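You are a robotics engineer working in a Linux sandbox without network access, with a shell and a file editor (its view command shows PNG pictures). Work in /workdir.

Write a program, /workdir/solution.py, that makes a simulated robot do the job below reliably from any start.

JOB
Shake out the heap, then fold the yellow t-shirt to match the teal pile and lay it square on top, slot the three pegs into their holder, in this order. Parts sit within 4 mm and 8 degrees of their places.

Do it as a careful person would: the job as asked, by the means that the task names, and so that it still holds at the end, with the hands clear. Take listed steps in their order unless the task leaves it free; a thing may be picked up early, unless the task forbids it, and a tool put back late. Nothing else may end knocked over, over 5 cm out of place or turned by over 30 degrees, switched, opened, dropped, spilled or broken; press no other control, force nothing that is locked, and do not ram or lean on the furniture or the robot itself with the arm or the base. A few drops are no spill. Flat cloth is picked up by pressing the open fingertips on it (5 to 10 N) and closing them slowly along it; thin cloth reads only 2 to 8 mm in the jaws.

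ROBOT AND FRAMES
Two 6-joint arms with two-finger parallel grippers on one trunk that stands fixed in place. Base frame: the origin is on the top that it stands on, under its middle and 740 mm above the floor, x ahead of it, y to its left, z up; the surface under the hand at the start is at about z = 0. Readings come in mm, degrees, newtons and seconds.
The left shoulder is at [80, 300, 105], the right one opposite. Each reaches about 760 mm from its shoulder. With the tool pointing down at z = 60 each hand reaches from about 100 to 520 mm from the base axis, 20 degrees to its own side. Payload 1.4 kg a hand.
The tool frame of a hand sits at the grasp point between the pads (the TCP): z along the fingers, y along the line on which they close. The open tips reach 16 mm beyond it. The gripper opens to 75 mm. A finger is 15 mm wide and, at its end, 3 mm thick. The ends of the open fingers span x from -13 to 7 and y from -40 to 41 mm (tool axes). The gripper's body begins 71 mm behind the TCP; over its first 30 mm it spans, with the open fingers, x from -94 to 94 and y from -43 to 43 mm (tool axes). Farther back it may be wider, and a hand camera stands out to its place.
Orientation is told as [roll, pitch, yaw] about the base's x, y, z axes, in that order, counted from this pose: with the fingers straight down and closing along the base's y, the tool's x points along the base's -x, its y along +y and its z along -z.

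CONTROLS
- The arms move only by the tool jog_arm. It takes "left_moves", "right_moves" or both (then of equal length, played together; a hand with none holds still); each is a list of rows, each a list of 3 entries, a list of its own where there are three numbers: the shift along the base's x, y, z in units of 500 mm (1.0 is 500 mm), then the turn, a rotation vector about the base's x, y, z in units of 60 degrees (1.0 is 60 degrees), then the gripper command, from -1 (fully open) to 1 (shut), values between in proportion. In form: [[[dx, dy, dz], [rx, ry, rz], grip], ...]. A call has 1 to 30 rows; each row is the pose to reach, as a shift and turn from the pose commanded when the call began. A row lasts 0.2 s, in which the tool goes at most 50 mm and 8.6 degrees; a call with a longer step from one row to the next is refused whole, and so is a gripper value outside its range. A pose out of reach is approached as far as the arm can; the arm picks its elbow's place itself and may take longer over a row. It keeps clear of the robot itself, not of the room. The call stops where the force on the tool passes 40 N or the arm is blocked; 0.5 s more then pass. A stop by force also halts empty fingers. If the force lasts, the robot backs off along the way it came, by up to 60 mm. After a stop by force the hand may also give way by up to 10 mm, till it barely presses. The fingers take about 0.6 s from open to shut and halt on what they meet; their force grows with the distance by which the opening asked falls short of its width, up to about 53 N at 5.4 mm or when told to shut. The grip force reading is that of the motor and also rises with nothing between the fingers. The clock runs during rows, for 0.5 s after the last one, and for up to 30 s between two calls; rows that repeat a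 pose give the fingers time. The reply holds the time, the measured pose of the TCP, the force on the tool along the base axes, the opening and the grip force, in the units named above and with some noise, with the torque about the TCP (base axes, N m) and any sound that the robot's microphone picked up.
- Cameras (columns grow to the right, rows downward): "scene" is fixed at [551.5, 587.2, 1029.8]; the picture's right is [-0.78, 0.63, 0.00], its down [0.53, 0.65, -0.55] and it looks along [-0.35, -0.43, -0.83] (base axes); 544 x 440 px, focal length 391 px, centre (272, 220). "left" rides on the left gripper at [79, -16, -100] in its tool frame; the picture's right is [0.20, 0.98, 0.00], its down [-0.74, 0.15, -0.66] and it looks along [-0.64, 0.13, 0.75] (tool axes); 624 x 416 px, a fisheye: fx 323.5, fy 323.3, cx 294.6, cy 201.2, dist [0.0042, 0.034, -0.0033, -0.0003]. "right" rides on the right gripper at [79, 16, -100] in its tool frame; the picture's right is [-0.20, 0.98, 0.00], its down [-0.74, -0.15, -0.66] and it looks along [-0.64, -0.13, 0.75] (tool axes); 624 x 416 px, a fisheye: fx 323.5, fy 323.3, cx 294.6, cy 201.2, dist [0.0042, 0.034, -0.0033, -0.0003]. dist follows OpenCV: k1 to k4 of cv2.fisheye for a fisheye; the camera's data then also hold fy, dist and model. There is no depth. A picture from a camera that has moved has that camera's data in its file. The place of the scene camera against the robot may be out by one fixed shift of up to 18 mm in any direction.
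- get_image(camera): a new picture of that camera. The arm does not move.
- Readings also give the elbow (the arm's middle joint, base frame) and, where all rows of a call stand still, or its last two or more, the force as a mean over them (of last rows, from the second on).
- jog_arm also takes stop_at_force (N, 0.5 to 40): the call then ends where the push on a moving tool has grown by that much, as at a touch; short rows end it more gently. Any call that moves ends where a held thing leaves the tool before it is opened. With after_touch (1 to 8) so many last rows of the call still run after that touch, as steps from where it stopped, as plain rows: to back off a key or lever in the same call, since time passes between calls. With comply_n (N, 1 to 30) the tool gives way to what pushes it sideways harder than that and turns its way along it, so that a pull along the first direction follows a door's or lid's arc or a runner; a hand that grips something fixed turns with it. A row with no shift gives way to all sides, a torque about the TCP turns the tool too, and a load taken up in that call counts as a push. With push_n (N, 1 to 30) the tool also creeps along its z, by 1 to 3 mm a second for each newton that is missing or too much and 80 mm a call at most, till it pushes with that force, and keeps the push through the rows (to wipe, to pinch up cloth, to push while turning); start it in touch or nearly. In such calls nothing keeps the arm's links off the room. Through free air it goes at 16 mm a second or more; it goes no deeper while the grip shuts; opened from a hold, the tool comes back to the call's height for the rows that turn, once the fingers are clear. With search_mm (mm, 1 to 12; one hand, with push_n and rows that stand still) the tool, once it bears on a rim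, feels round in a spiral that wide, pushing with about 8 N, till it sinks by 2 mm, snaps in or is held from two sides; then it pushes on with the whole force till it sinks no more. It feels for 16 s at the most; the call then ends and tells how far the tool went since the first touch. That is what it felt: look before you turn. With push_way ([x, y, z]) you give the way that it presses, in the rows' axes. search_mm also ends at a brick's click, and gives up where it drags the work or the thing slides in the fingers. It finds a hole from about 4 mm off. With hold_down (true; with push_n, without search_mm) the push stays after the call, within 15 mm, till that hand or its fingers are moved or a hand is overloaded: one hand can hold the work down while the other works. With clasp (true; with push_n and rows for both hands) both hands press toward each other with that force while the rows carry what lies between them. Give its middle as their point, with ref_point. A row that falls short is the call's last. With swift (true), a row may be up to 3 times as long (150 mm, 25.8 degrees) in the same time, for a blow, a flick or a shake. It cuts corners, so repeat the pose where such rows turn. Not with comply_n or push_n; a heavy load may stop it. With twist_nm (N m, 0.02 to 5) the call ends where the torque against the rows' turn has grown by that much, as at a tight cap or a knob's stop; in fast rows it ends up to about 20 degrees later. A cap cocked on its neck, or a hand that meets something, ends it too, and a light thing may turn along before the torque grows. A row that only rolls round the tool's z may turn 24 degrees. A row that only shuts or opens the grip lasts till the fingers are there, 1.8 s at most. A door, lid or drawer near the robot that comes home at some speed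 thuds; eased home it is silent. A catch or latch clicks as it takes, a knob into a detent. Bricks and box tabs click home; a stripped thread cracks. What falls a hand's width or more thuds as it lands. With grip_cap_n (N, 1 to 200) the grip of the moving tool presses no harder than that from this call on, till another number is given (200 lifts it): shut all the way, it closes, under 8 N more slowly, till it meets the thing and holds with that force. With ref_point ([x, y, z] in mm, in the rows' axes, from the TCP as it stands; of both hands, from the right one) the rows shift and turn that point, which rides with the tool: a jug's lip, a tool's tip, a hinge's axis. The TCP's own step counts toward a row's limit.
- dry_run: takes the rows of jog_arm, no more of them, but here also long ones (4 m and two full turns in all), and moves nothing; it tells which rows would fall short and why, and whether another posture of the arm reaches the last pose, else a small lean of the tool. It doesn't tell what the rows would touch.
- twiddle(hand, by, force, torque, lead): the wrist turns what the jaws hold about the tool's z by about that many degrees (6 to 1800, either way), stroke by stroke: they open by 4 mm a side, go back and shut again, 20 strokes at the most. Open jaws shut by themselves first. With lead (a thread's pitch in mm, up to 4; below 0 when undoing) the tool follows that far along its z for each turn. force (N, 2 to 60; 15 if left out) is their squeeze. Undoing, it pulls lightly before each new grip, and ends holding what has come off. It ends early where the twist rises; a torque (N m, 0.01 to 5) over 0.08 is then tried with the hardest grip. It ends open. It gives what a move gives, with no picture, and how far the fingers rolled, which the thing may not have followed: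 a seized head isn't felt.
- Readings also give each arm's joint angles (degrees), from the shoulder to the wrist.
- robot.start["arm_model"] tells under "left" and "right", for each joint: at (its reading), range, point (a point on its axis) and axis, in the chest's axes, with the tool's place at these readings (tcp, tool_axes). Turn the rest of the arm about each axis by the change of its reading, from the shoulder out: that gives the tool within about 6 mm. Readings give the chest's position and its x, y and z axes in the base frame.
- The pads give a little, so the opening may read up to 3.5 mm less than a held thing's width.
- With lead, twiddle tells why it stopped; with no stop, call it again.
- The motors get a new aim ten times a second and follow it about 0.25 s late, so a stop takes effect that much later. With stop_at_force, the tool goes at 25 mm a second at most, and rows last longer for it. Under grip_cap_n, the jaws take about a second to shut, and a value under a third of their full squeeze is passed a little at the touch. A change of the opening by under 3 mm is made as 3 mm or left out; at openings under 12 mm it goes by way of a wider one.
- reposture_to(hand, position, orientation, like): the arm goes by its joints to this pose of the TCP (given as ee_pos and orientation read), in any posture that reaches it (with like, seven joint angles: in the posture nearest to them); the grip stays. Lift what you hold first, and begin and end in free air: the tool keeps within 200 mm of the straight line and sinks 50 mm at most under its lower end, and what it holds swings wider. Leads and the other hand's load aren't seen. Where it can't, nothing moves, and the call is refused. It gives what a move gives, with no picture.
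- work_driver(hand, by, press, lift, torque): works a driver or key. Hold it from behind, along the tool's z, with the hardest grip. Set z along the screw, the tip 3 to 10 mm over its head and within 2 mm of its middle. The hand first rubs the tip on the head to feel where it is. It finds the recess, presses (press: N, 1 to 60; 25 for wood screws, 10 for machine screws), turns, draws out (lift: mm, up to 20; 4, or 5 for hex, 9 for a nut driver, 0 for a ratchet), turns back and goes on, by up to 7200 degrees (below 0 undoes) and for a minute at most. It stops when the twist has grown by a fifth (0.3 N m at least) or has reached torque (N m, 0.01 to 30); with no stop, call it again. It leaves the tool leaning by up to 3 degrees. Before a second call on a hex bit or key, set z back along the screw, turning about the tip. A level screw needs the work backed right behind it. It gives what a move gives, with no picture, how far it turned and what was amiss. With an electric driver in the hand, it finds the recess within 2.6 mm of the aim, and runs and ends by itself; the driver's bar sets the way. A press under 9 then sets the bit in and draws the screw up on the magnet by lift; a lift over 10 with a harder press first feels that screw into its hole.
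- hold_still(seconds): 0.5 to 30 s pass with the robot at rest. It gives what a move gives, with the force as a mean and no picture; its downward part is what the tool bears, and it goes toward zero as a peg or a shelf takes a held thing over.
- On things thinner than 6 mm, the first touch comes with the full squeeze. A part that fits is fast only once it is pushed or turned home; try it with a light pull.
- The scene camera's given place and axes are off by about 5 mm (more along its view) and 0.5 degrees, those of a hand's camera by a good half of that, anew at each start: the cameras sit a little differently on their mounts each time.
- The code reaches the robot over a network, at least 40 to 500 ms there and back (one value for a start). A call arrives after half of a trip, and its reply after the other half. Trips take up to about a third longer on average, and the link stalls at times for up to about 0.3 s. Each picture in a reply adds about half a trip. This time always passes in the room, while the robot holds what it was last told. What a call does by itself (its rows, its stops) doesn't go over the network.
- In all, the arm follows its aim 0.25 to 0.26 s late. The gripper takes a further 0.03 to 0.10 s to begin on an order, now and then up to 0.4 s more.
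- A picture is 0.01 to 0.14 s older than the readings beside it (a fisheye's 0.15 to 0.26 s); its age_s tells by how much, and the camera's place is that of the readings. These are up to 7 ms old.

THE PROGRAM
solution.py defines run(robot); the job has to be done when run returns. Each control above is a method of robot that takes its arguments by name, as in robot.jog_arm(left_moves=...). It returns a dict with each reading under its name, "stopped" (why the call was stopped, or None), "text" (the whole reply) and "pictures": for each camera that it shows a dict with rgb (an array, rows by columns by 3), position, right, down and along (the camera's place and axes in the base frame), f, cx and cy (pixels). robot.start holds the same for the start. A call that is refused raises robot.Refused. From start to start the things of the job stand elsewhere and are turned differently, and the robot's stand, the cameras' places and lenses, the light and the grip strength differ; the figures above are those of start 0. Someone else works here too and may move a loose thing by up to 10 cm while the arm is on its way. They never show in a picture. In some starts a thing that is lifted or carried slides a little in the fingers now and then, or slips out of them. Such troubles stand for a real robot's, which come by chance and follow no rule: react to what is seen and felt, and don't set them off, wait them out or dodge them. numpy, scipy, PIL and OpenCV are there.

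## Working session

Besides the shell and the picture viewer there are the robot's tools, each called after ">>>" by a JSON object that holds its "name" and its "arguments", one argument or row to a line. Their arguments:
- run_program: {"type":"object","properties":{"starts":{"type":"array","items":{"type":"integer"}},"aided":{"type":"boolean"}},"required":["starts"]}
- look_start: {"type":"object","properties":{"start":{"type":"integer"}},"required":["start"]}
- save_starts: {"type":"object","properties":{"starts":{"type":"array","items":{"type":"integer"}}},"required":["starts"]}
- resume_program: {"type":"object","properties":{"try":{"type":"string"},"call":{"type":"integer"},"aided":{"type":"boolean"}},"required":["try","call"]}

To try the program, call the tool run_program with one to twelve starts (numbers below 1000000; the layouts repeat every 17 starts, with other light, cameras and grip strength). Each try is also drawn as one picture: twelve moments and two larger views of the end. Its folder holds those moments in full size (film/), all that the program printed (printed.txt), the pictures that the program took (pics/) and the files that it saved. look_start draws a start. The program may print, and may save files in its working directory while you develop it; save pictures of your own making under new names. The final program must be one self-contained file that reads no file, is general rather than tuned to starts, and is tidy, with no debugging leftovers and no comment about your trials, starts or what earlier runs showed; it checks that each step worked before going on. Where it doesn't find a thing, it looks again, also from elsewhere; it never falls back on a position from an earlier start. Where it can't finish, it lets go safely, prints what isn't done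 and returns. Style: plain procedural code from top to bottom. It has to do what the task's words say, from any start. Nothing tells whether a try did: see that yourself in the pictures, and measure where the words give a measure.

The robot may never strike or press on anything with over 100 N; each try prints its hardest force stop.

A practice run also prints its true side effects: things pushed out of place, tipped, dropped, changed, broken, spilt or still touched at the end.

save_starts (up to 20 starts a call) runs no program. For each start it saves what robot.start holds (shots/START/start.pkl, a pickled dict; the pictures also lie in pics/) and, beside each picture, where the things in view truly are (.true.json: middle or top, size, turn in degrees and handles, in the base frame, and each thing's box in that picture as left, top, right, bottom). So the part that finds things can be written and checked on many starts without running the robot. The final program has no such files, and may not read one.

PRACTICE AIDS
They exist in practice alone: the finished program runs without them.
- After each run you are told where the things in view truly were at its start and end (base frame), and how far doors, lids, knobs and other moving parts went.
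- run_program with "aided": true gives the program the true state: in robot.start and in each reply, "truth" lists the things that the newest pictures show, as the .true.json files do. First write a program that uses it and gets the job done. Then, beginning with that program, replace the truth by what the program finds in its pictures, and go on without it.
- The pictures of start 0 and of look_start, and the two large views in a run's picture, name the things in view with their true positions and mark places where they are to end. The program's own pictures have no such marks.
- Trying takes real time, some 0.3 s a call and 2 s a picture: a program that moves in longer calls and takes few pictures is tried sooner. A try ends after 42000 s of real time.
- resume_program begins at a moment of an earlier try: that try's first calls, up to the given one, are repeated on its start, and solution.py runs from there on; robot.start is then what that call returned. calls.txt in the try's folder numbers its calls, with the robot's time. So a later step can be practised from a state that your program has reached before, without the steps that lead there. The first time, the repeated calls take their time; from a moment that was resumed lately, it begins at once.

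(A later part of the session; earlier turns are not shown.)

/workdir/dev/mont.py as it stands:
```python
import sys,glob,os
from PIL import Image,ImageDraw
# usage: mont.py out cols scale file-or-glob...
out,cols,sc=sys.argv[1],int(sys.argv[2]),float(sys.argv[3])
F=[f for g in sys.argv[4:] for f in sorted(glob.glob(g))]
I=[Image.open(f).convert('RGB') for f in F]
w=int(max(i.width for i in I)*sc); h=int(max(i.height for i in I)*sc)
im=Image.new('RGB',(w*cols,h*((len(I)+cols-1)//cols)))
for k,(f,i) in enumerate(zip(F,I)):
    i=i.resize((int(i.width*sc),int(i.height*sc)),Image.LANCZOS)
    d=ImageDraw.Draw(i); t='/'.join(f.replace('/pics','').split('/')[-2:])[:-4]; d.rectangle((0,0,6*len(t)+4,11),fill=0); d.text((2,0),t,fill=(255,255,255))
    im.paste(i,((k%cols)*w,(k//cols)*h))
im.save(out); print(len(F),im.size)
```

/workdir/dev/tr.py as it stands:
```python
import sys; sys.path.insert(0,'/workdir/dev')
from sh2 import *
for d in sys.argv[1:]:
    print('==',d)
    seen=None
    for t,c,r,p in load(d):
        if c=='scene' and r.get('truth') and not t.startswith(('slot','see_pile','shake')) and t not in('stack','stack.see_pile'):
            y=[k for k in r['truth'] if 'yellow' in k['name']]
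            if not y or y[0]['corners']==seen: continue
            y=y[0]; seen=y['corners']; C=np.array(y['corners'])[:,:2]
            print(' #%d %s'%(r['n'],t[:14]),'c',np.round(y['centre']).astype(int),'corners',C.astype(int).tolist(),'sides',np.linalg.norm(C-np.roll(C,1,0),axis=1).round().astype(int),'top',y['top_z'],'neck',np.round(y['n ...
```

```bash
cd /workdir; cat dev/loc.py dev/sh2.py; cat src/fake.py; ls dev; ls runs/022_start1 | head -80
```

```text
import sys; sys.path.insert(0,'/workdir/dev')
from sh2 import *
from scipy.spatial.transform import Rotation as Rot
from scipy.optimize import least_squares
project,grid,top_view,sample=[ns[k] for k in('project','grid','top_view','sample')]
def rd(r,h):
    R=Rot.from_euler('xyz',r[h+'_orientation'],degrees=True).as_matrix()@ns['TOOL_DOWN']
    return np.array(r[h+'_ee_pos'])+R@ns['TIP'],R
def moved(pic,p,c):
    Q=Rot.from_rotvec(c[3:],degrees=True).as_matrix()
    return dict(pic,position=p+c[:3]+Q@(np.array(pic['position'])-p),**{k:Q@np.array(pic[k]) for k in('right','down','along')})
def chroma(rgb):
    l=np.log(np.asarray(rgb,np.float32)+12)
    return np.dstack([l[...,1]-l[...,2],l[...,0]-l[...,1]])
def rays(pic,step):
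    h,w=pic['rgb'].shape[:2]; v,u=np.mgrid[4:h-4:step,4:w-4:step]
    x,y=(u-pic['cx'])/pic['f'],(v-pic['cy'])/pic['fy']; r=np.hypot(x,y)+1e-9; th=r.copy()
    for _ in range(5): th=r/np.polyval(list(pic['dist'])[::-1]+[1],th**2)
    return u.ravel(),v.ravel(),np.stack([x/r*np.sin(th),y/r*np.sin(th),np.cos(th)],-1).reshape(-1,3)
def ground(pic,d,z=1.5):
    D=d@np.array([pic['right'],pic['down'],pic['along']]); e=np.array(pic['position'])
    return e[:2]+D[:,:2]*((z-e[2])/np.minimum(D[:,2:],-.02)),D[:,2]
C0,H,ST=np.array([300.,0]),(330,700),2
def locate(scene,pic,r,h,c=None,mask=None):
    p,R=rd(r,h); ns['state']['readings']=r
    G=grid(C0,H,ST); view=top_view(scene,G,1.5); ref=chroma(view)
    bright=view.max(-1)
    ok=(bright>45)&(G[...,0]<570)&(G[...,0]>60)&(np.linalg.norm(G-[60,300],axis=-1)>130)&(np.linalg.norm(G-[60,-300],axis=-1)>130)&(np.linalg.norm(G,axis=-1)>90)
    ok&=~ns['morph'](ns['teal'](view,2),cv2.MORPH_DILATE,25)
    if mask is not None: ok&=mask(G)
    u,v,d=rays(pic,4); rgb=cv2.GaussianBlur(np.float32(pic['rgb']),(0,0),1.0)
    free=np.zeros(rgb.shape[:2],np.uint8); free[:-90]=1
    for side in(1,-1):
        cs=[(x,side*(r[h+'_grip_width']/2+y),dp) for dp,w,t in((3,11,6),(-35,17,14),(-75,24,30)) for x in(-w,w) for y in(-3,t)]
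        cv2.fillConvexPoly(free,cv2.convexHull(np.column_stack(project(pic,p+np.array(cs)@R.T)).astype(np.int32)),0)
    c=np.zeros(6) if c is None else c
    def look(m,xy):
        q=np.float32((xy-C0+H)/ST); return cv2.remap(m,q[None,:,1],q[None,:,0],cv2.INTER_LINEAR)[0]
    for blur in(16,10,6,3,2):
        xy,dz=ground(moved(pic,p,c),d); use=(free[v,u]>0)&(dz<-.22)&(look(np.float32(ok),xy)>.99)&(rgb[v,u].max(-1)>40)&(rgb[v,u].min(-1)<245)
        if use.sum()<300: return None
        rb=cv2.GaussianBlur(ref,(0,0),blur/ST); obs=chroma(rgb[v[use],u[use]][None])[0]; dd=d[use]
        a=look(rb,xy[use]); A=np.c_[obs,np.ones(len(obs))]; w=np.ones(len(A))
        for _ in range(4):
            M=np.linalg.lstsq(A*w[:,None],a*w[:,None],rcond=None)[0]; w=1/(1+(np.linalg.norm(A@M-a,axis=1)/.1)**2)
        tgt=A@M; wt=np.clip(-dz[use]*1.5,0,1)[:,None]
        def res(x):
            e=(look(rb,ground(moved(pic,p,x),dd)[0])-tgt)*wt
            return np.r_[(np.tanh(e/.35)*.35).ravel(),x*[.01,.01,.03,.05,.05,.05]]
        for _ in range(6):
            e=res(c); J=np.array([(res(c+k)-res(c-k))/2/k.sum() for k in np.diag([1,1,1,.3,.3,.3])]).T
            c=c-np.linalg.solve(J.T@J,J.T@e)
    cov=np.linalg.inv(J.T@J)*.3**2
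    return c,np.sqrt(np.diag(cov)),np.sqrt(np.mean(e**2)),use.sum(),J.T@J
if __name__=='__main__':
    d=sys.argv[1]; L=load(d); ims=[]
    for t,cm,r,p in L:
        if cm=='scene': scene=p; continue
        if not re.search(sys.argv[2],t): continue
        out=locate(scene,p,r,cm)
        if out is None: continue
        c,sd,rms,n,_=out; P,R=rd(r,cm)
        print('#%d %s %s'%(r['n'],t[:22],cm[0]),P.round().astype(int),np.round(r[cm+'_orientation']).astype(int),'d',c[:3].round().astype(int),c[3:].round(1),'sd',sd[:3].round(1),sd[3:].round(1),'rms %.3f'%rms,n)
        ctr=ground(p,np.array([[0,-.3,1.]]))[0][0]; a=tv(scene,ctr,(200,200),2,1.5); b=tv(moved(p,P,c),ctr,(200,200),2,1.5)
        ck=(np.indices(a.shape[:2])//25).sum(0)%2==0; ims.append(label(np.where(ck[...,None]&(b.max(-1)>0)[...,None],b,a),'#%d'%r['n']))
    cv2.imwrite('/tmp/a.jpg',tile([ims[i:i+7] for i in range(0,len(ims),7)]))
# sh2.py out pattern-of-tags runs...   top views (scene + survey) per run, one row per run
import sys,pickle,cv2,numpy as np,re,os
ns={}; exec(open('/workdir/src/a_arm.py').read()+open('/workdir/src/b_see.py').read(),ns)
def load(d):
    return [(t,c,r,dict(p,rgb=cv2.imdecode(p['rgb'],1))) for t,c,r,p in pickle.load(open(d+'/log.pkl','rb'))]
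def tv(p,c=(350,20),half=(250,280),step=2.2,z=5):
    v=ns['top_view'](p,ns['grid'](np.array(c,float),half,step),z)[::-1,::-1]
    return np.ascontiguousarray(np.clip(v,0,255).astype(np.uint8)[:,:,::-1])
def label(im,s): cv2.putText(im,s,(2,11),0,.38,(0,0,0),3); cv2.putText(im,s,(2,11),0,.38,(255,255,255),1); return im
def tile(rows):
    w=max(sum(i.shape[1] for i in r) for r in rows if r)
    out=[]
    for r in rows:
        if not r: continue
        h=max(i.shape[0] for i in r); x=np.hstack([np.pad(i,((0,h-i.shape[0]),(0,0),(0,0))) for i in r]); out.append(np.pad(x,((0,0),(0,w-x.shape[1]),(0,0))))
    return np.vstack(out)
if __name__=='__main__':
    out,pat=sys.argv[1:3]; step=float(os.environ.get('STEP',2.2)); a,b=map(int,os.environ.get('SL','0,99').split(',')); per=int(os.environ.get('PER',1))
    c=eval(os.environ.get('C','350,20')); half=eval(os.environ.get('H','250,280')); z=float(os.environ.get('Z',5))
    rows=[]
    for d in sys.argv[3:]:
        rows.append([label(tv(p,c,half,step,z),'%s #%d %s'%(d.split('start')[-1],r['n'],t[:14])) for t,cm,r,p in [e for e in load(d) if re.search(pat,e[0]+'_'+e[1])][a:b]])
    rows=[sum(rows[i:i+per],[]) for i in range(0,len(rows),per)]
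    cv2.imwrite(out,tile(rows),[1,88])
import pickle, json, numpy as np, sys, os, cv2, time
from scipy.spatial.transform import Rotation as Rot
sys.path.insert(0,'/workdir/dev'); import cam
class Refused(Exception): pass
def sym(pts,x0,y0): return np.array([(x0+s,y0+t) for t,s in pts]+[(x0+s,y0-t) for t,s in pts[::-1]],float)
FLAT=[(160,0),(160,262),(205,258),(242,338),(135,395),(55,428),(0,410)]
def rect(c,yaw,l,w):
    u=np.array([np.cos(np.radians(yaw)),np.sin(np.radians(yaw))]); v=np.array([-u[1],u[0]])
    return np.array([np.array(c[:2])+u*a*l/2+v*b*w/2 for a,b in((1,1),(1,-1),(-1,-1),(-1,1))])
class Fake:
    Refused=Refused
    def __init__(s,i,ns):
        s.ns=ns; s.start=pickle.load(open(f'/workdir/shots/{i}/start.pkl','rb'))
        s.T=s.start['truth']=json.load(open(f'/workdir/shots/{i}/pics/000_scene.true.json'))['things']
        s.r=dict(s.start); s.r['text']=''; s.bad=[]; s.stage='heap'; s.drag=np.zeros(2); s.hook(); s.shut=False; s.gap=[]
        t=[t for t in s.T if 'teal' in t['name']][0]; s.pile=np.array(t['centre'][:2]); s.yaw=t['yaw']-90
        s.mount={}
        for h in('left','right'):
            p,R=s.pose(h); c=s.start['pictures'][h]; s.mount[h]={k:R.T@(np.array(c[k])-(p if k=='position' else 0)) for k in('position','right','down','along')}
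        s.rays={}
    def pose(s,h): return np.array(s.r[h+'_ee_pos']),Rot.from_euler('xyz',s.r[h+'_orientation'],degrees=True).as_matrix()@np.diag([-1.,1,-1])
    def shirt(s):
        V=s.ns['V']; sk=s.ns['state'].get('skew',0); y=8*sk; k=s.stage
        if k=='heap': return np.array([t for t in s.T if 'yellow' in t['name']][0]['corners'])[:,:2]+s.drag,0,2
        if k=='s1': return sym([(158,0),(158,250),(200,240),(245,315)],240,y),0,2
        if k=='cross': return sym(FLAT,0,0)@np.array([[0,1],[-1,0]])+[310,24],0,2
        y=0; hx=V.get('hemx',160); P=sym(FLAT,0,0); T=lambda P: P@s.ns['turn'](s.ns['UP'],sk)[:2,:2].T+s.ns['lane'](0)
        if k=='flat': return T(P),0,2
        sg=1 if V.get('order',['left'])[0]=='left' else -1; P[:,1]=y+sg*np.minimum(sg*(P[:,1]-y),94)
        if k=='f1': return T(P),0,3
        P[:,1]=np.clip(P[:,1],y-94,y+94)
        if k=='f2': return T(P),0,3
        if k=='half': return T(rect((318 if V['flip'] else 105,0),0,210,176)),0,5
        return rect(s.pile,s.yaw,226,188),52,0
    def hook(s):
        import inspect
        def wrap(name,after):
            f=s.ns[name]
            def g(*a,**k):
                r=f(*a,**k); after([x.function for x in inspect.stack(0)]); return r
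            s.ns[name]=g
        def lg(names):
            if 'take' in names: return
            if 'take_heap' in names: s.drag=s.drag+s.ns['pose'](list(s.ns['state']['grip'])[-1])[0][:2]-list(s.ns['state']['grip'].values())[-1]['p']
            for n,k in dict(shake_and_lay='s1',lay_crosswise='cross',lay_in_lane='flat',fold_side='f2' if s.stage=='f1' else 'f1',fold_in_half='half',stack='on').items():
                if n in names: s.stage=k
        wrap('let_go',lg)
        s.ns['neckline']=lambda *a: (0 if s.stage!='s1' or s.ns['V']['A'] else 3,None)
    def jog_arm(s,swift=False,**kw):
        r=dict(s.r); n=0; TIP=s.ns['TIP']; tr={}
        for h in('left','right'):
            v=kw.get(h+'_moves'); p0,R0=s.pose(h); tr[h]=[(p0+R0@TIP,R0)]*30
            if not v: continue
            assert 1<=len(v)<=30 and n in(0,len(v)); n=len(v); pl,Rl=p0,R0
            for j,(d,w,g) in enumerate(v):
                p=p0+np.array(d)*500; R=Rot.from_rotvec(np.array(w)*60,degrees=True).as_matrix()@R0
                k=3 if swift else 1
                assert np.linalg.norm(p-pl)<=50*k and np.degrees(Rot.from_matrix(R@Rl.T).magnitude())<=8.6*k,(h,p,pl,np.degrees(Rot.from_matrix(R@Rl.T).magnitude()))
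                q=s.ns['joints'](h,p+R@TIP,R)
                if (q<[-148,-88,24,-88,-88,-118]).any() or (q>[173,118,175,88,88,118]).any() or min(q[2]-127,q[2]+.35*q[3]-150)>0: s.bad.append((r['time_s'],h,p.round().tolist(),q.round().tolist()))
                if h=='right' and kw.get('push_n') and g<0 and (s.stage in('half','on')) and 'push_board' in [x.function for x in __import__('inspect').stack(0)]:
                    d=(p[:2]-s.pile)[1]
                    if abs(d)<114: s.pile=s.pile+[0,d-np.sign(d)*114]
                pl,Rl=p,R; tr[h][j]=(p+R@TIP,R)
            r[h+'_ee_pos']=p.round(2).tolist(); r[h+'_orientation']=Rot.from_matrix(R@np.diag([-1.,1,-1])).as_euler('xyz',degrees=True).round(2).tolist()
            r[h+'_grip_width']=max(3.9,(1-g)*37.5)
        B=[s.ns['balls'](h,np.array([s.ns['joints'](h,*a) for a in tr[h][:n]])) for h in('left','right')]; RAD=s.ns['RADII']
        g=s.ns['gap'](*B).min(); pole=min((np.linalg.norm(b[...,:2],axis=-1)-RAD).min() for b in B); low=min((b[:,:-1,2]-RAD[:-1]).min() for b in B)
        if g<28 or pole<48 or low<2: s.gap.append((r['time_s'],round(g),round(pole),round(low)))
        shut=min(r['left_grip_width'],r['right_grip_width'])<4
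        s.shut=shut
        r['time_s']=round(r['time_s']+n*.2+.7,1); s.r=r
        return r
    def get_image(s,camera):
        c={k:(np.array(v) if isinstance(v,list) else v) for k,v in s.start['pictures'][camera].items()}
        if camera!='scene':
            p,R=s.pose(camera)
            for k,v in s.mount[camera].items(): c[k]=R@v+(p if k=='position' else 0)
        im=np.zeros_like(c['rgb']); im[:]=(150,105,70); P,z,lay=s.shirt()
        def draw(P,z,col):
            Q=np.concatenate([np.linspace(a,b,30) for a,b in zip(P,np.roll(P,-1,0))])
            cv2.fillPoly(im,[np.clip(cam.project(c,np.c_[Q,np.full(len(Q),z)]),-2e3,2e3).astype(np.int32)],col)
        if z==0:
            for k in(0,6,12,18,24)[:lay]: draw(P,k,(235,190,60))
        for k in(8,20,30,40,50): draw(rect(s.pile,s.yaw,214,174),k,(70,160,165))
        t=[t for t in s.T if 'holder' in t['name']][0]; draw(rect(t['centre'],t['yaw'],94,100),16,(70,130,90))
        if z: draw(P,z+10,(235,190,60))
        c['rgb']=im; s.r=dict(s.r,time_s=round(s.r['time_s']+.4,1))
        return {'pictures':{camera:c},'truth':s.T}
    def hold_still(s,seconds): return s.r
if __name__=='__main__':
    import warnings; warnings.simplefilter('ignore')
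    os.makedirs('/tmp/fk',exist_ok=True); os.chdir('/tmp/fk'); os.system('rm -f *.jpg')
    for i in sys.argv[1:]:
        ns={}; exec(compile(open('/workdir/solution.py').read(),'/workdir/solution.py','exec'),ns); t=time.time()
        open('log.txt','w'); f=Fake(int(i),ns); ns['V']['A']=int(i)%17 in (0,2,3,5,6,7,9,10,11,14); ns['run'](f); print('END',i,f.r['time_s'],'cpu %.0f'%(time.time()-t),'bad',list({b[0]:b for b in f.bad}.values())[:12],'gap',f.gap,flush=True); os.system('grep -E "SETBACK|STOP" log.txt|head -3')
arms.py
cam.py
col.pkl
e1.py
e2.py
e3.py
e4.py
e5.py
e6.py
face.py
fake.py
fitcol.py
floorfit.py
ids.py
kin.py
lib0.py
lib1.py
lib2.py
lib3.py
loc.py
mont.py
pegerr.py
pf.py
pg.sh
pin.py
pl.sh
ps.py
reg.py
s3.py
scan.py
seg_t.py
sh2.py
sheet.py
st.sh
tr.py
v_tmp.py
ws.txt
calls.txt
film
film.png
log.pkl
log.txt
pics
printed.txt
solution.py
v002_see_pile_scene.jpg
v004_job_scene.jpg
v007_job_left.jpg
v010_job_left.jpg
v013_job_left.jpg
v016_job_left.jpg
v019_job_left.jpg
v022_job_left.jpg
v025_job_left.jpg
v028_job_left.jpg
v031_job_left.jpg
v034_job_left.jpg
v037_job_left.jpg
v040_job_left.jpg
v043_job_left.jpg
v046_job_left.jpg
v049_job_left.jpg
v052_job_left.jpg
v055_job_left.jpg
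v058_job_left.jpg
v061_job_left.jpg
v064_job_left.jpg
v067_job_left.jpg
v070_job_left.jpg
v073_job_left.jpg
v076_job_left.jpg
v079_job_left.jpg
v082_job_left.jpg
v085_job_left.jpg
v088_job_left.jpg
v091_job_left.jpg
v094_job_left.jpg
v097_job_left.jpg
v100_job_left.jpg
v103_job_left.jpg
v107_job_right.jpg
v110_job_right.jpg
v113_job_right.jpg
v116_job_right.jpg
v119_job_right.jpg
v122_job_right.jpg
v125_job_right.jpg
v128_job_right.jpg
v131_job_right.jpg
v134_job_right.jpg
v137_job_right.jpg
v140_job_right.jpg
v143_job_right.jpg
v146_job_right.jpg
v149_job_right.jpg
v152_job_right.jpg
v155_job_right.jpg
v158_job_right.jpg
v161_job_right.jpg
v164_job_right.jpg
v167_job_right.jpg
v170_job_right.jpg
v173_job_right.jpg
v176_job_right.jpg
v179_job_right.jpg
v182_job_right.jpg
v185_job_right.jpg
v188_job_right.jpg
v191_job_right.jpg
v194_job_right.jpg
v197_job_right.jpg
v200_job_right.jpg
v203_job_right.jpg
v205_job_scene.jpg
v207_slot_pegs.find_holder_scene.jpg
v209_slot_pegs.survey_pegs_right.jpg
v211_slot_pegs.pick_peg_right.jpg
```

```bash
cd /workdir; time python dev/loc.py runs/022_start1 '^job$' | cut -c1-190
```

```text
#7 job l [271 -51  58] [ 6  0 48] d [ 6 -6 -1] [ 1.2 -0.6  2.5] sd [2.4 2.2 2.3] [0.8 0.7 0.6] rms 0.014 8671
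#10 job l [197  56 125] [  24    3 -167] d [11 10  0] [0.6 1.3 2.7] sd [1.9 1.2 1.8] [0.2 0.4 0.2] rms 0.020 6477
#13 job l [184  60  46] [  -1   12 -156] d [ 9 11  5] [ 0.6 -2.   2.9] sd [2.2 1.  2.2] [0.5 1.2 0.4] rms 0.019 8577
#16 job l [ 220 -124   91] [ -5  -3 -10] d [ 3  8 -5] [-1.6  2.6  1.8] sd [0.5 1.  0.8] [0.1 0.2 0.2] rms 0.055 9606
#19 job l [219  19 117] [   6  -10 -132] d [5 9 0] [1.2 0.7 2.5] sd [2.7 1.3 2.3] [0.2 0.5 0.3] rms 0.017 6974
#22 job l [256 -54  78] [   6  -11 -162] d [ 3  8 -3] [ 1.1 -0.5  2.7] sd [3.1 1.1 2.1] [0.4 0.7 0.5] rms 0.018 7981
#25 job l [176  -8 113] [-6 -1 38] d [ 8 -1  2] [0.1 1.  1. ] sd [1.2 1.2 1.8] [0.3 0.4 0.4] rms 0.028 6982
#28 job l [207 -81  69] [  22  -12 -157] d [12  7  3] [2.5 1.3 1.4] sd [2.3 1.  2.1] [0.4 0.4 0.4] rms 0.020 6943
#31 job l [437 -16  79] [   2   12 -155] d [-38   2 -17] [  1.  -19.3   4.5] sd [0.9 0.5 0.7] [0.2 0.6 0.2] rms 0.084 9000
#34 job l [266   3  55] [ 11   5 -49] d [ 26 -17 -60] [19.9 36.2 -7.1] sd [0.7 0.5 0.6] [0.3 0.5 0.2] rms 0.095 10053
#37 job l [304  23 110] [   3   -5 -121] d [-40  -6 -24] [ 1.4 -8.   5.5] sd [1.8 0.8 1.4] [0.4 0.6 0.3] rms 0.039 8101
#40 job l [246 -80  83] [  25    2 -141] d [9 7 2] [0.8 1.5 1.8] sd [2.  0.9 1.8] [0.3 0.5 0.3] rms 0.020 7484
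#43 job l [178 126  60] [ -3   5 -35] d [-20  16  12] [-2.5  1.1  7.6] sd [0.9 1.3 1.7] [0.2 0.5 0.2] rms 0.053 7678
#46 job l [198 -48  99] [ -5 -24 -89] d [  6 -42  -6] [0.4 4.4 2.9] sd [2.1 2.4 3.6] [1.1 0.9 0.6] rms 0.033 6159
#49 job l [165  28 105] [-6  0 46] d [ 17  18 -28] [-6.  -2.1 -8.2] sd [1.  1.4 2.8] [0.8 0.5 0.3] rms 0.048 7479
#52 job l [198  13 119] [   6    0 -128] d [ 6 10  3] [1.1 0.1 2.5] sd [2.2 1.2 2.5] [0.3 0.6 0.3] rms 0.017 7097
#55 job l [193 -55  76] [-10  23  52] d [15  9 -4] [-3.   6.5  3.5] sd [2.1 3.4 3.3] [1.9 1.3 0.5] rms 0.021 7841
#58 job l [208 134 149] [  6  -2 -82] d [ 10 -36  -9] [17.9  8.7 -0.6] sd [1.1 1.7 1.6] [0.5 0.4 0.2] rms 0.092 6816
#61 job l [187   2  41] [  5  -3 -38] d [ 32 -18 -50] [-15.3 -13.1  -6.7] sd [1.5 0.9 1.5] [0.8 0.7 0.7] rms 0.041 8505
#64 job l [ 278 -149   63] [  17  -19 -142] d [ 9  2 -3] [2.1 2.1 1.6] sd [3.5 3.7 2. ] [0.4 0.5 0.6] rms 0.015 7427
#67 job l [164  66 160] [ 10  -7 -95] d [ 150 -134 -118] [18.2 13.3  1.6] sd [4.  1.3 1.9] [1.1 1.1 0.6] rms 0.083 8378
#70 job l [245 -49  91] [  24    7 -149] d [ 8  8 -1] [-0.1  1.5  2. ] sd [1.5 0.7 1.4] [0.2 0.3 0.3] rms 0.021 7664
#73 job l [214  -8 137] [-20  16   3] d [ 3  0 -3] [0.7 1.4 2.3] sd [1.1 1.3 1.1] [0.2 0.4 0.2] rms 0.029 8818
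#76 job l [169 -51  59] [ -6  -3 -53] d [ 19   2 -56] [-10.9 -10.2  -3.7] sd [0.8 0.6 1.2] [0.2 0.4 0.4] rms 0.050 8930
#79 job l [180   5  81] [-5  0 -8] d [3 1 3] [-0.5  3.3  2.9] sd [0.6 1.  1.9] [0.1 0.5 0.2] rms 0.045 9424
#82 job l [517  55 134] [  48   41 -118] d [32 34 -6] [ 0.5 -3.6 16.5] sd [6.6 6.2 4.8] [2.6 2.8 1. ] rms 0.049 3180
#85 job l [268 -48  57] [ 6  0 48] d [ 7 -5 -1] [ 1.4 -0.8  2.6] sd [2.  1.7 2.1] [0.6 0.6 0.6] rms 0.014 8695
#88 job l [199  51 119] [  25    4 -167] d [11 10  0] [0.6 1.3 2.6] sd [1.7 1.1 1.7] [0.2 0.3 0.2] rms 0.020 6651
#91 job l [184  60  45] [  -1   12 -156] d [ 9 10  4] [ 0.6 -2.   3. ] sd [2.2 1.  2.2] [0.5 1.3 0.4] rms 0.018 8571
#94 job l [ 222 -123   94] [ -6  -3 -10] d [ 4  8 -5] [-1.6  2.6  2. ] sd [0.5 1.  0.8] [0.1 0.2 0.2] rms 0.056 9608
#97 job l [ 339 -398  102] [-65  10  29] d [-53 -11 -14] [ 2.5 -7.8  3. ] sd [3.4 1.4 4.4] [0.8 1.  0.4] rms 0.056 3573
#100 job l [ 218 -437  145] [-83  -9   2] d [  0  19 -15] [-12.4  -0.9   2.2] sd [2.1 1.5 2.4] [0.7 0.7 0.8] rms 0.050 1947
#103 job l [ 335 -402  107] [-72   9  24] d [-59   2  -9] [-5.1 -1.6 -0.4] sd [2.8 1.1 3.1] [0.6 0.6 0.5] rms 0.043 3117
#107 job r [ 280 -185   83] [  2  11 102] d [3 0 4] [ 1.5 -0.7  1.8] sd [3.6 4.4 3.4] [1.3 0.8 0.8] rms 0.011 7742
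#110 job r [ 176 -132  154] [  2 -12  95] d [-2 34 11] [-7.3 -2.   1.5] sd [2.2 2.7 3.2] [0.4 0.6 0.4] rms 0.050 5493
#113 job r [250  24 151] [-10   6 167] d [ 13   8 -21] [-0.   6.7  2.6] sd [1.6 0.8 1.1] [0.2 0.5 0.2] rms 0.069 7201
#116 job r [490 -12 136] [ 21 -14 -48] d [-23 -73 -28] [  2.9 -14.3   6.6] sd [6.2 5.4 4. ] [1.  1.4 1. ] rms 0.023 5031
#119 job r [528  -6  99] [ 45   3 -32] d [12 -2  6] [-0.1  0.8  1.3] sd [8.8 4.9 6. ] [2.5 4.3 1.3] rms 0.016 4450
#122 job r [ 483 -104   62] [ -1 -12 111] d [  6 -10   5] [ 1.4 -2.3  2. ] sd [2.2 4.2 2.7] [0.9 0.6 0.7] rms 0.014 6913
#125 job r [190  23 139] [-11  -4 165] d [ 21   6 -15] [ 1.9 10.6  2.1] sd [1.3 1.1 1.2] [0.3 0.4 0.2] rms 0.051 5263
#128 job r [384 -38 103] [-28  36 143] d [ 45  18 -18] [ 1.7  1.4 -6.1] sd [4.  1.9 3.5] [0.4 1.6 0.8] rms 0.030 7511
#131 job r [178 -88 108] [11  4  7] d [16 -2 18] [1.3 7.4 1.3] sd [0.9 1.3 1.4] [0.2 0.4 0.2] rms 0.062 8392
#134 job r [ 421 -151  144] [ 50  39 -51] d [ 34  72 -20] [-16.3  -6.8  -0.9] sd [8.  6.6 5.5] [2.7 2.3 1.5] rms 0.024 5218
#137 job r [346  58 161] [ 44 -10 -56] d [ -5 -33 -45] [ 3.3 -9.1 -6.5] sd [2.3 3.4 3.4] [1.5 1.2 0.6] rms 0.074 5279
#140 job r [ 272 -153   59] [ -1   5 -81] d [21 18  6] [-2.4  3.3  4. ] sd [3.4 3.4 2.6] [1.1 0.8 0.7] rms 0.019 8462
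#143 job r [242 -80  71] [ -6   1 170] d [ 22  19 -10] [-2.3 10.2  4.1] sd [1.6 1.3 1.3] [0.3 0.6 0.4] rms 0.043 7996
#146 job r [400 -64 104] [ 23 -11  41] d [ -7  26 -14] [-6.2 -2.5  0.3] sd [1.7 1.1 1.2] [0.2 0.4 0.4] rms 0.072 7645
#149 job r [414 -95 122] [-24   0  81] d [-39  19   1] [-5.2 -6.3 -3.2] sd [3.4 1.7 2.5] [0.5 0.8 0.6] rms 0.049 6605
#152 job r [226 -28  68] [ 6  0 66] d [ 3  2 11] [-1.9  0.2  2.1] sd [1.1 1.3 1.7] [0.4 0.4 0.4] rms 0.023 7989
#155 job r [486 -86  45] [  6   1 -77] d [-11   1  -3] [ 0.3 -0.   0.5] sd [5.9 6.6 5. ] [3.5 3.  2.4] rms 0.005 6753
#158 job r [494 -75  93] [-12  -4 139] d [10  1  0] [-0.2 -1.1  2.5] sd [1.6 1.9 1.7] [0.3 0.4 0.5] rms 0.016 7261
#161 job r [ 277 -123  117] [ -6 -11 110] d [38 29 23] [-10.3   4.9   8.5] sd [2.9 1.7 1.6] [0.4 0.5 0.5] rms 0.053 6837
#164 job r [265  43 125] [ -5   4 145] d [ -1   3 -28] [2.4 5.  0.8] sd [1.  0.6 0.7] [0.2 0.3 0.2] rms 0.086 7840
#167 job r [165 -21  64] [ 20 -15  55] d [-4  0 13] [-1.9 -2.1  0.3] sd [0.9 1.8 1.9] [0.3 0.5 0.4] rms 0.028 6528
#170 job r [273  29 121] [  2  45 -72] d [-14   3 -14] [-1.3 -7.8 -0.9] sd [1.2 1.3 1.2] [0.5 0.5 0.2] rms 0.089 8063
#173 job r [219 -23 118] [ 23 -10  30] d [ 12   7 -10] [2.4 2.7 3.1] sd [1.8 1.1 1.3] [0.2 0.3 0.4] rms 0.037 7151
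#176 job r [162 -87 119] [ -3 -12 136] d [12 21 -5] [-0.6  5.3  2.8] sd [2.  1.6 2. ] [0.2 0.6 0.3] rms 0.064 5320
#179 job r [396  -4  99] [  6  10 -40] d [ 64   3 -42] [-4.6  1.5  0.6] sd [2.3 0.8 2.5] [0.9 1.6 0.5] rms 0.032 8094
#182 job r [455 -63 106] [  9  -7 -31] d [9 1 6] [ 0.4 -0.7  1.7] sd [3.8 1.7 2.2] [0.4 0.9 0.5] rms 0.020 6224
#185 job r [ 281 -186   77] [  3  12 102] d [3 0 4] [ 1.5 -0.7  1.9] sd [3.5 4.1 3.4] [1.3 0.8 0.8] rms 0.011 7844
#188 job r [ 186 -135  163] [  2 -12  95] d [-4 38 16] [-8.7 -2.5  1.4] sd [2.3 2.6 3.2] [0.4 0.6 0.4] rms 0.049 5466
#191 job r [240  30 157] [-10   6 167] d [ 11   9 -16] [-0.4  5.6  3.3] sd [1.8 0.9 1.2] [0.3 0.5 0.2] rms 0.067 6788
#194 job r [486 -15 126] [ 21 -14 -48] d [-12 -72 -26] [  2.7 -12.2   5.6] sd [6.2 5.4 4.2] [1.  1.5 1.1] rms 0.020 5195
#197 job r [ 362 -582   99] [  1  -4 -73] d [-85 -51 -28] [ 18.4 -24.8   8.5] sd [1.7 2.8 2.3] [0.7 0.6 0.5] rms 0.084 1832
#200 job r [ 202 -580  101] [0 1 0] d [  0   9 -37] [ 2.1 -3.4 -1.9] sd [1.1 2.5 1.4] [0.8 0.4 0.4] rms 0.062 3549
#203 job r [ 356 -578   96] [  2  -1 -93] d [-77 -66 -41] [ 19.8 -27.   13. ] sd [1.9 2.  2. ] [0.8 0.6 0.5] rms 0.080 1977
real	0m14.171s
user	0m14.239s
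sys	0m0.115s
```

View /tmp/a.jpg

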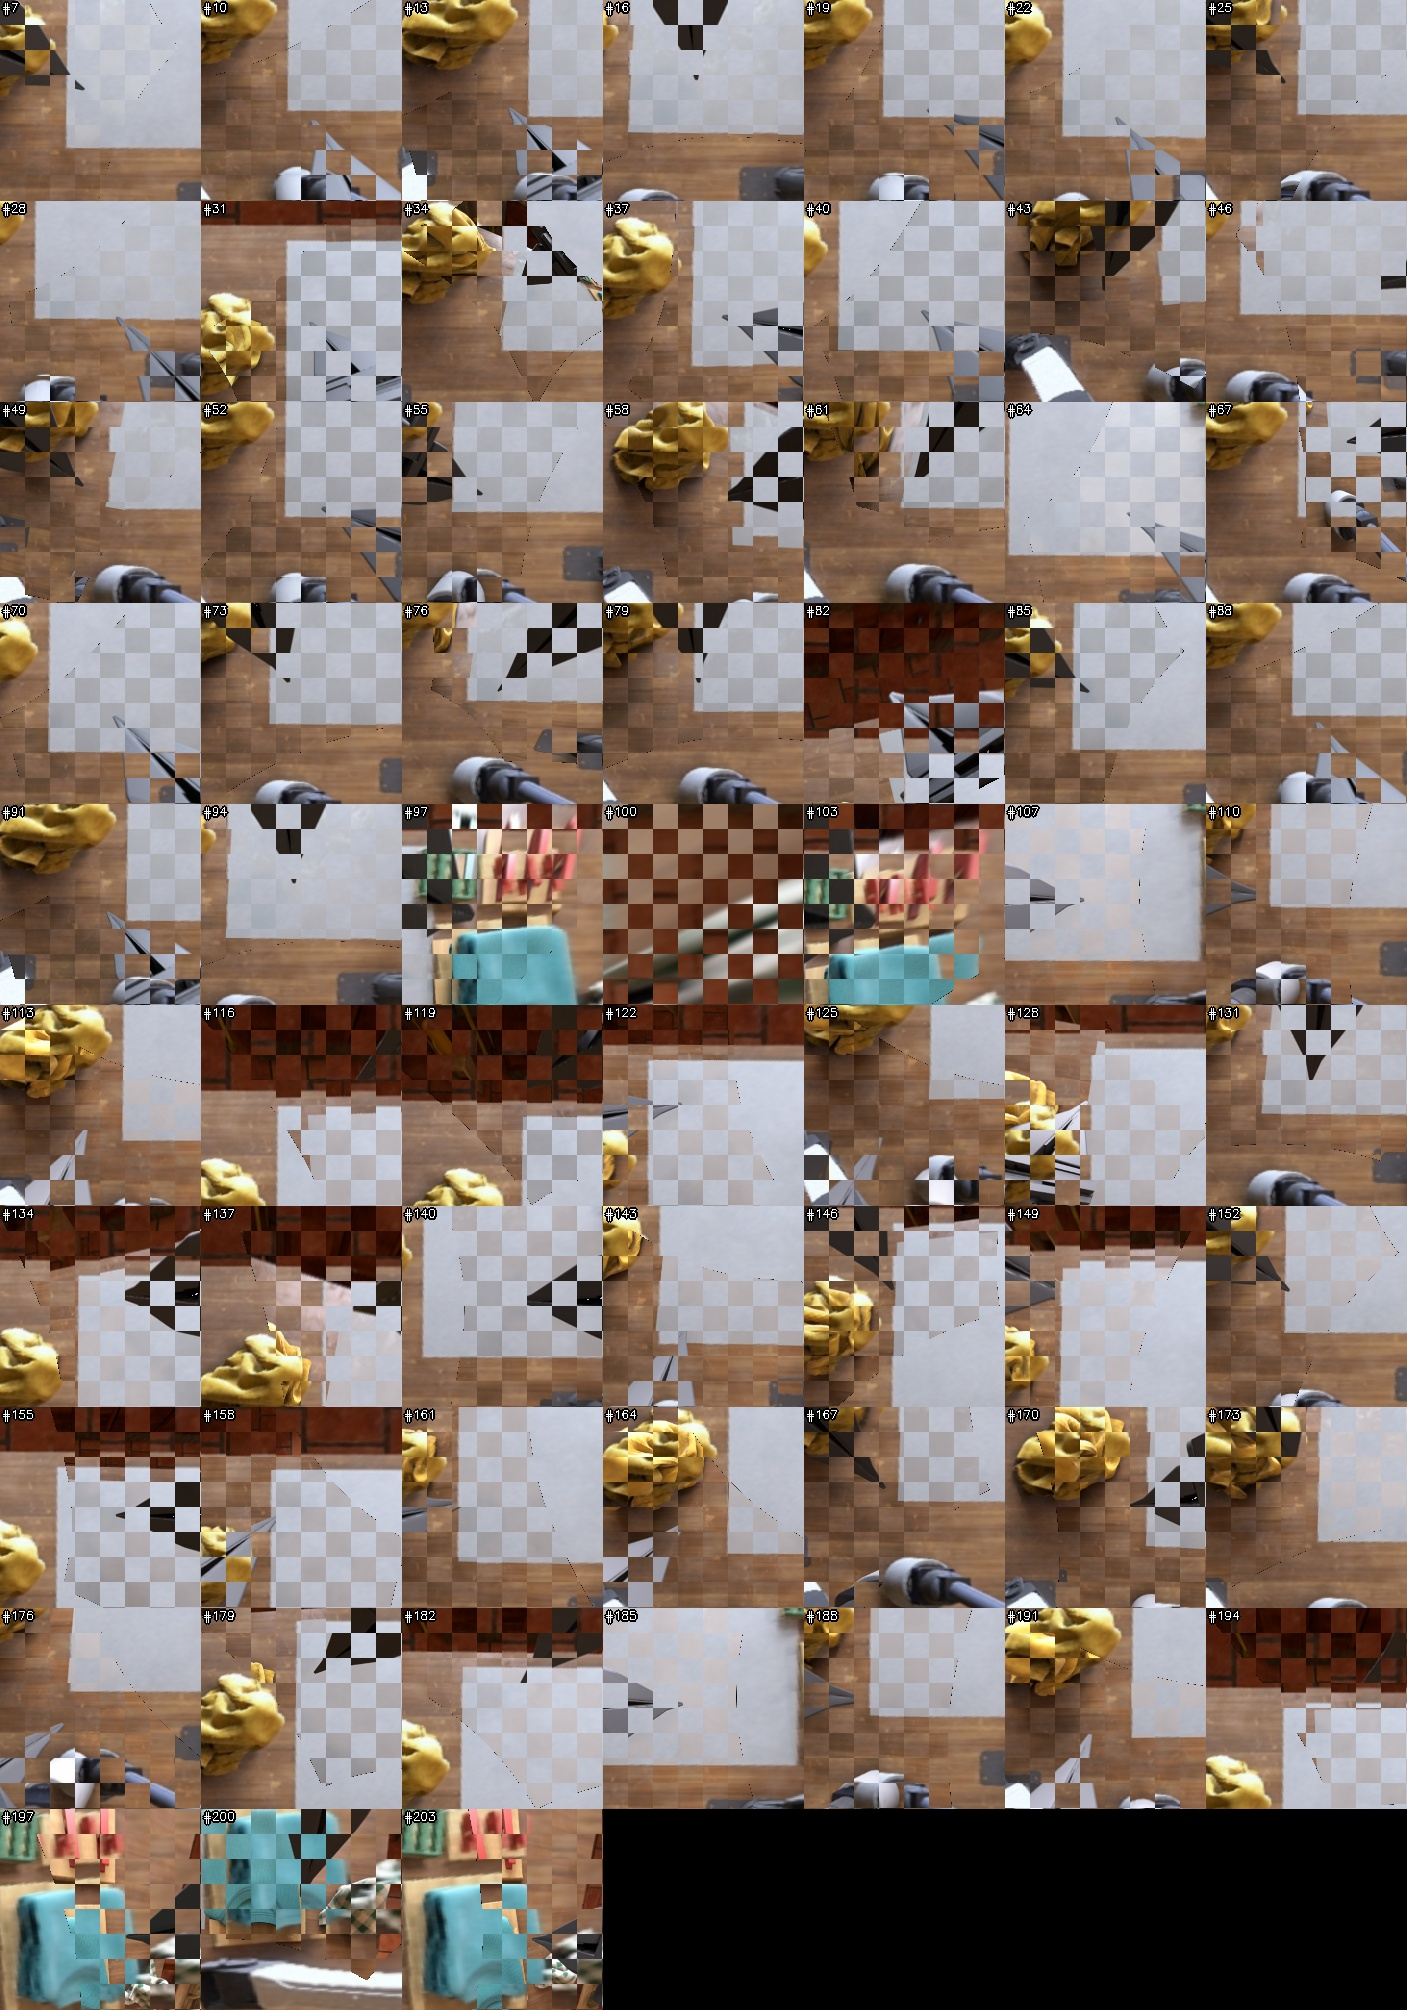

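View /workdir/start0/pics/000_scene.png

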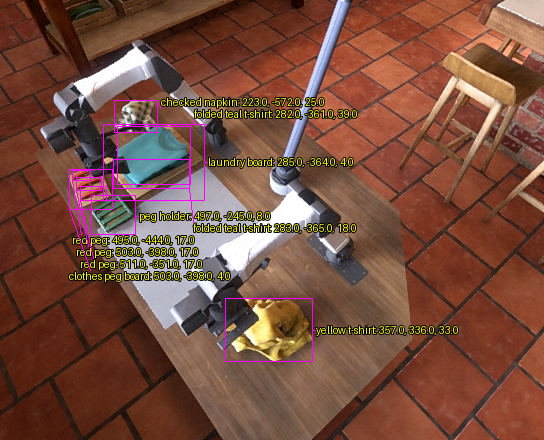

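```bash
cd /workdir; ls runs/021_start6 | tr '\n' ' '; echo; ls runs/021_start2 | tr '\n' ' '; python dev/tr.py runs/021_start2 runs/021_start6 runs/021_start1
```

```text
calls.txt film film.png log.pkl log.txt pics printed.txt solution.py v002_see_pile_scene.jpg v005_choose_lane.look_down_right.jpg v007_shake_out.see_shirt_scene.jpg v010_shake_out.take_heap.see_heap_left.jpg v012_shake_out.take_heap.take_left.jpg v013_shake_out.take_heap.take_right.jpg v018_shake_out.take_heap.take_left.jpg v032_shake_out.see_shirt_scene.jpg v035_shake_out.front_is_up.look_down_left.jpg v037_shake_out.lay_crosswise.take_hem_left.jpg v038_shake_out.lay_crosswise.take_hem_right.jpg v045_shake_out.see_shirt_scene.jpg v047_shake_out.lay_in_lane.take_hem_left.jpg v048_shake_out.lay_in_lane.take_hem_right.jpg v055_shake_out.see_shirt_scene.jpg v058_shake_out.front_is_up.look_down_left.jpg v060_fold_sides.fold_side.take_left.jpg v061_fold_sides.fold_side.take_right.jpg v067_fold_sides.see_shirt_scene.jpg v069_fold_sides.fold_side.take_right.jpg v070_fold_sides.fold_side.take_left.jpg v076_fold_sides.see_shirt_scene.jpg v079_survey.look_down_right.jpg v081_fold_in_half.take.pinch_left.jpg v082_fold_in_half.take.pinch_right.jpg v088_fold_in_half.see_shirt_scene.jpg v091_survey.look_down_left.jpg v093_stack.see_pile_scene.jpg v095_stack.shifts_at_pile_left.jpg v098_stack.shifts_at_pile_right.jpg v101_stack.take.pinch_left.jpg v102_stack.take.pinch_right.jpg v107_stack_scene.jpg v108_stack_left.jpg v109_stack_right.jpg v111_stack_scene.jpg v112_stack_left.jpg v113_stack_right.jpg v119_survey.look_down_right.jpg v121_job_scene.jpg v123_slot_pegs.find_holder_scene.jpg v125_slot_pegs.survey_pegs_right.jpg v127_slot_pegs.pick_peg_right.jpg v138_slot_pegs.insert_peg.see_held_peg_right.jpg v140_slot_pegs.insert_peg.see_held_peg_right.jpg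 v144_slot_pegs.insert_peg.see_held_peg_right.jpg v149_slot_pegs.insert_peg_right.jpg v153_slot_pegs.survey_pegs_right.jpg v155_slot_pegs.pick_peg_right.jpg v165_slot_pegs.insert_peg.see_held_peg_right.jpg v167_slot_pegs.insert_peg.see_held_peg_right.jpg v171_slot_pegs.insert_peg.see_held_peg_right.jpg v174_slot_pegs.insert_peg.see_held_peg_right.jpg v177_slot_pegs.insert_peg_right.jpg v181_slot_pegs.survey_pegs_right.jpg v183_slot_pegs.pick_peg_right.jpg v194_slot_pegs.insert_peg.see_held_peg_right.jpg v196_slot_pegs.insert_peg.see_held_peg_right.jpg v200_slot_pegs.insert_peg.see_held_peg_right.jpg v205_slot_pegs.insert_peg_right.jpg v209_slot_pegs.survey_pegs_right.jpg v211_slot_pegs.survey_pegs.find_holder_scene.jpg v213_slot_pegs.survey_pegs_right.jpg 
calls.txt film film.png log.pkl log.txt pics printed.txt solution.py v002_see_pile_scene.jpg v005_choose_lane.look_down_right.jpg v007_shake_out.see_shirt_scene.jpg v010_shake_out.take_heap.see_heap_left.jpg v012_shake_out.take_heap.take_left.jpg v013_shake_out.take_heap.take_right.jpg v025_shake_out.see_shirt_scene.jpg v028_shake_out.front_is_up.look_down_left.jpg v030_shake_out.lay_crosswise.take_hem_left.jpg v031_shake_out.lay_crosswise.take_hem_right.jpg v038_shake_out.see_shirt_scene.jpg v040_shake_out.lay_in_lane.take_hem_left.jpg v041_shake_out.lay_in_lane.take_hem_right.jpg v049_shake_out.see_shirt_scene.jpg v052_shake_out.front_is_up.look_down_left.jpg v054_fold_sides.fold_side.take_left.jpg v055_fold_sides.fold_side.take_right.jpg v061_fold_sides.see_shirt_scene.jpg v063_fold_sides.fold_side.take_right.jpg v064_fold_sides.fold_side.take_left.jpg v070_fold_sides.see_shirt_scene.jpg v073_survey.look_down_right.jpg v075_fold_in_half.take.pinch_left.jpg v076_fold_in_half.take.pinch_right.jpg v082_fold_in_half.see_shirt_scene.jpg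 v085_survey.look_down_left.jpg v087_stack.see_pile_scene.jpg v089_stack.shifts_at_pile_left.jpg v092_stack.shifts_at_pile_right.jpg v095_stack.take.pinch_left.jpg v096_stack.take.pinch_right.jpg v101_stack.take.pinch_right.jpg v106_stack_scene.jpg v107_stack_left.jpg v108_stack_right.jpg v110_stack_scene.jpg v111_stack_left.jpg v112_stack_right.jpg v119_survey.look_down_right.jpg v121_job_scene.jpg v123_slot_pegs.find_holder_scene.jpg v125_slot_pegs.survey_pegs_right.jpg v127_slot_pegs.survey_pegs.find_holder_scene.jpg v129_slot_pegs.survey_pegs_right.jpg v131_slot_pegs.pick_peg_right.jpg v142_slot_pegs.insert_peg.see_held_peg_right.jpg v144_slot_pegs.insert_peg.see_held_peg_right.jpg v148_slot_pegs.insert_peg.see_held_peg_right.jpg v151_slot_pegs.insert_peg.see_held_peg_right.jpg v153_slot_pegs.insert_peg.see_held_peg_right.jpg v156_slot_pegs.insert_peg.see_held_peg_right.jpg v158_slot_pegs.insert_peg.see_held_peg_right.jpg v161_slot_pegs.insert_peg.see_held_peg_right.jpg v164_slot_pegs.insert_peg_right.jpg v168_slot_pegs.survey_pegs_right.jpg v170_slot_pegs.pick_peg_right.jpg v180_slot_pegs.insert_peg.see_held_peg_right.jpg v182_slot_pegs.insert_peg.see_held_peg_right.jpg v186_slot_pegs.insert_peg.see_held_peg_right.jpg v189_slot_pegs.insert_peg.see_held_peg_right.jpg v197_slot_pegs.survey_pegs_right.jpg v199_slot_pegs.survey_pegs.find_holder_scene.jpg v201_slot_pegs.survey_pegs.find_holder_scene.jpg v202_job_scene.jpg == runs/021_start2
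 #61 fold_sides.see c [400 -22   7] corners [[571, 103], [176, 61], [171, -153], [552, -168]] sides [272 397 214 381] top 37.0 neck [598  13   0] {}
 #70 fold_sides.see c [393   6   9] corners [[560, 115], [176, 73], [180, -107], [587, -50]] sides [167 386 180 411] top 39.0 neck [586  25   2] {}
 #82 fold_in_half.s c [240 -14  14] corners [[319, 102], [123, 75], [138, -112], [345, -103]] sides [207 198 188 207] top 37.0 neck [117 -22   6] {}
 #121 job c [ 307 -498   61] corners [[181, -412], [219, -615], [391, -589], [410, -398]] sides [229 207 174 192] top 91.0 neck [ 175 -466   51] {}
== runs/021_start6
 #67 fold_sides.see c [372 -18   6] corners [[531, 132], [133, 41], [164, -170], [492, -213]] sides [347 408 213 331] top 33.0 neck [568  31   2] {}
 #76 fold_sides.see c [367  17   9] corners [[532, 129], [134, 41], [147, -77], [584, -27]] sides [164 408 119 440] top 36.0 neck [567  26   2] {}
 #88 fold_in_half.s c [177 -30  15] corners [[266, 59], [66, 57], [98, -122], [278, -108]] sides [167 200 182 181] top 59.0 neck [ 89 -37  43] {}
 #121 job c [ 275 -494   62] corners [[373, -412], [172, -386], [200, -601], [384, -569]] sides [157 203 217 187] top 98.0 neck [ 156 -501   10] {}
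== runs/021_start1
 #52 fold_sides.see c [374 -12   7] corners [[542, 113], [157, 87], [155, -130], [518, -166]] sides [280 386 217 365] top 38.0 neck [568  17   2] {}
 #61 fold_sides.see c [367   8   9] corners [[543, 106], [156, 88], [142, -101], [564, -62]] sides [169 387 190 424] top 36.0 neck [564   9   2] {}
 #73 fold_in_half.s c [226  -5  15] corners [[311, 101], [147, 103], [141, -126], [322, -106]] sides [207 164 229 182] top 63.0 neck [191 -19  28] {}
 #106 job c [ 262 -519   60] corners [[338, -405], [165, -410], [196, -640], [368, -602]] sides [199 173 232 176] top 105.0 neck [ 189 -487   53] {}
```

```bash
cd /workdir; python dev/mont.py /tmp/a.jpg 3 1.0 runs/021_start6/v058* runs/021_start6/v079* runs/021_start6/v091* runs/021_start2/v073* runs/021_start2/v085* runs/021_start2/v119* runs/021_start6/v119* runs/021_start6/v101* runs/021_start6/v102*
```

```text
9 (1872, 1248)
```

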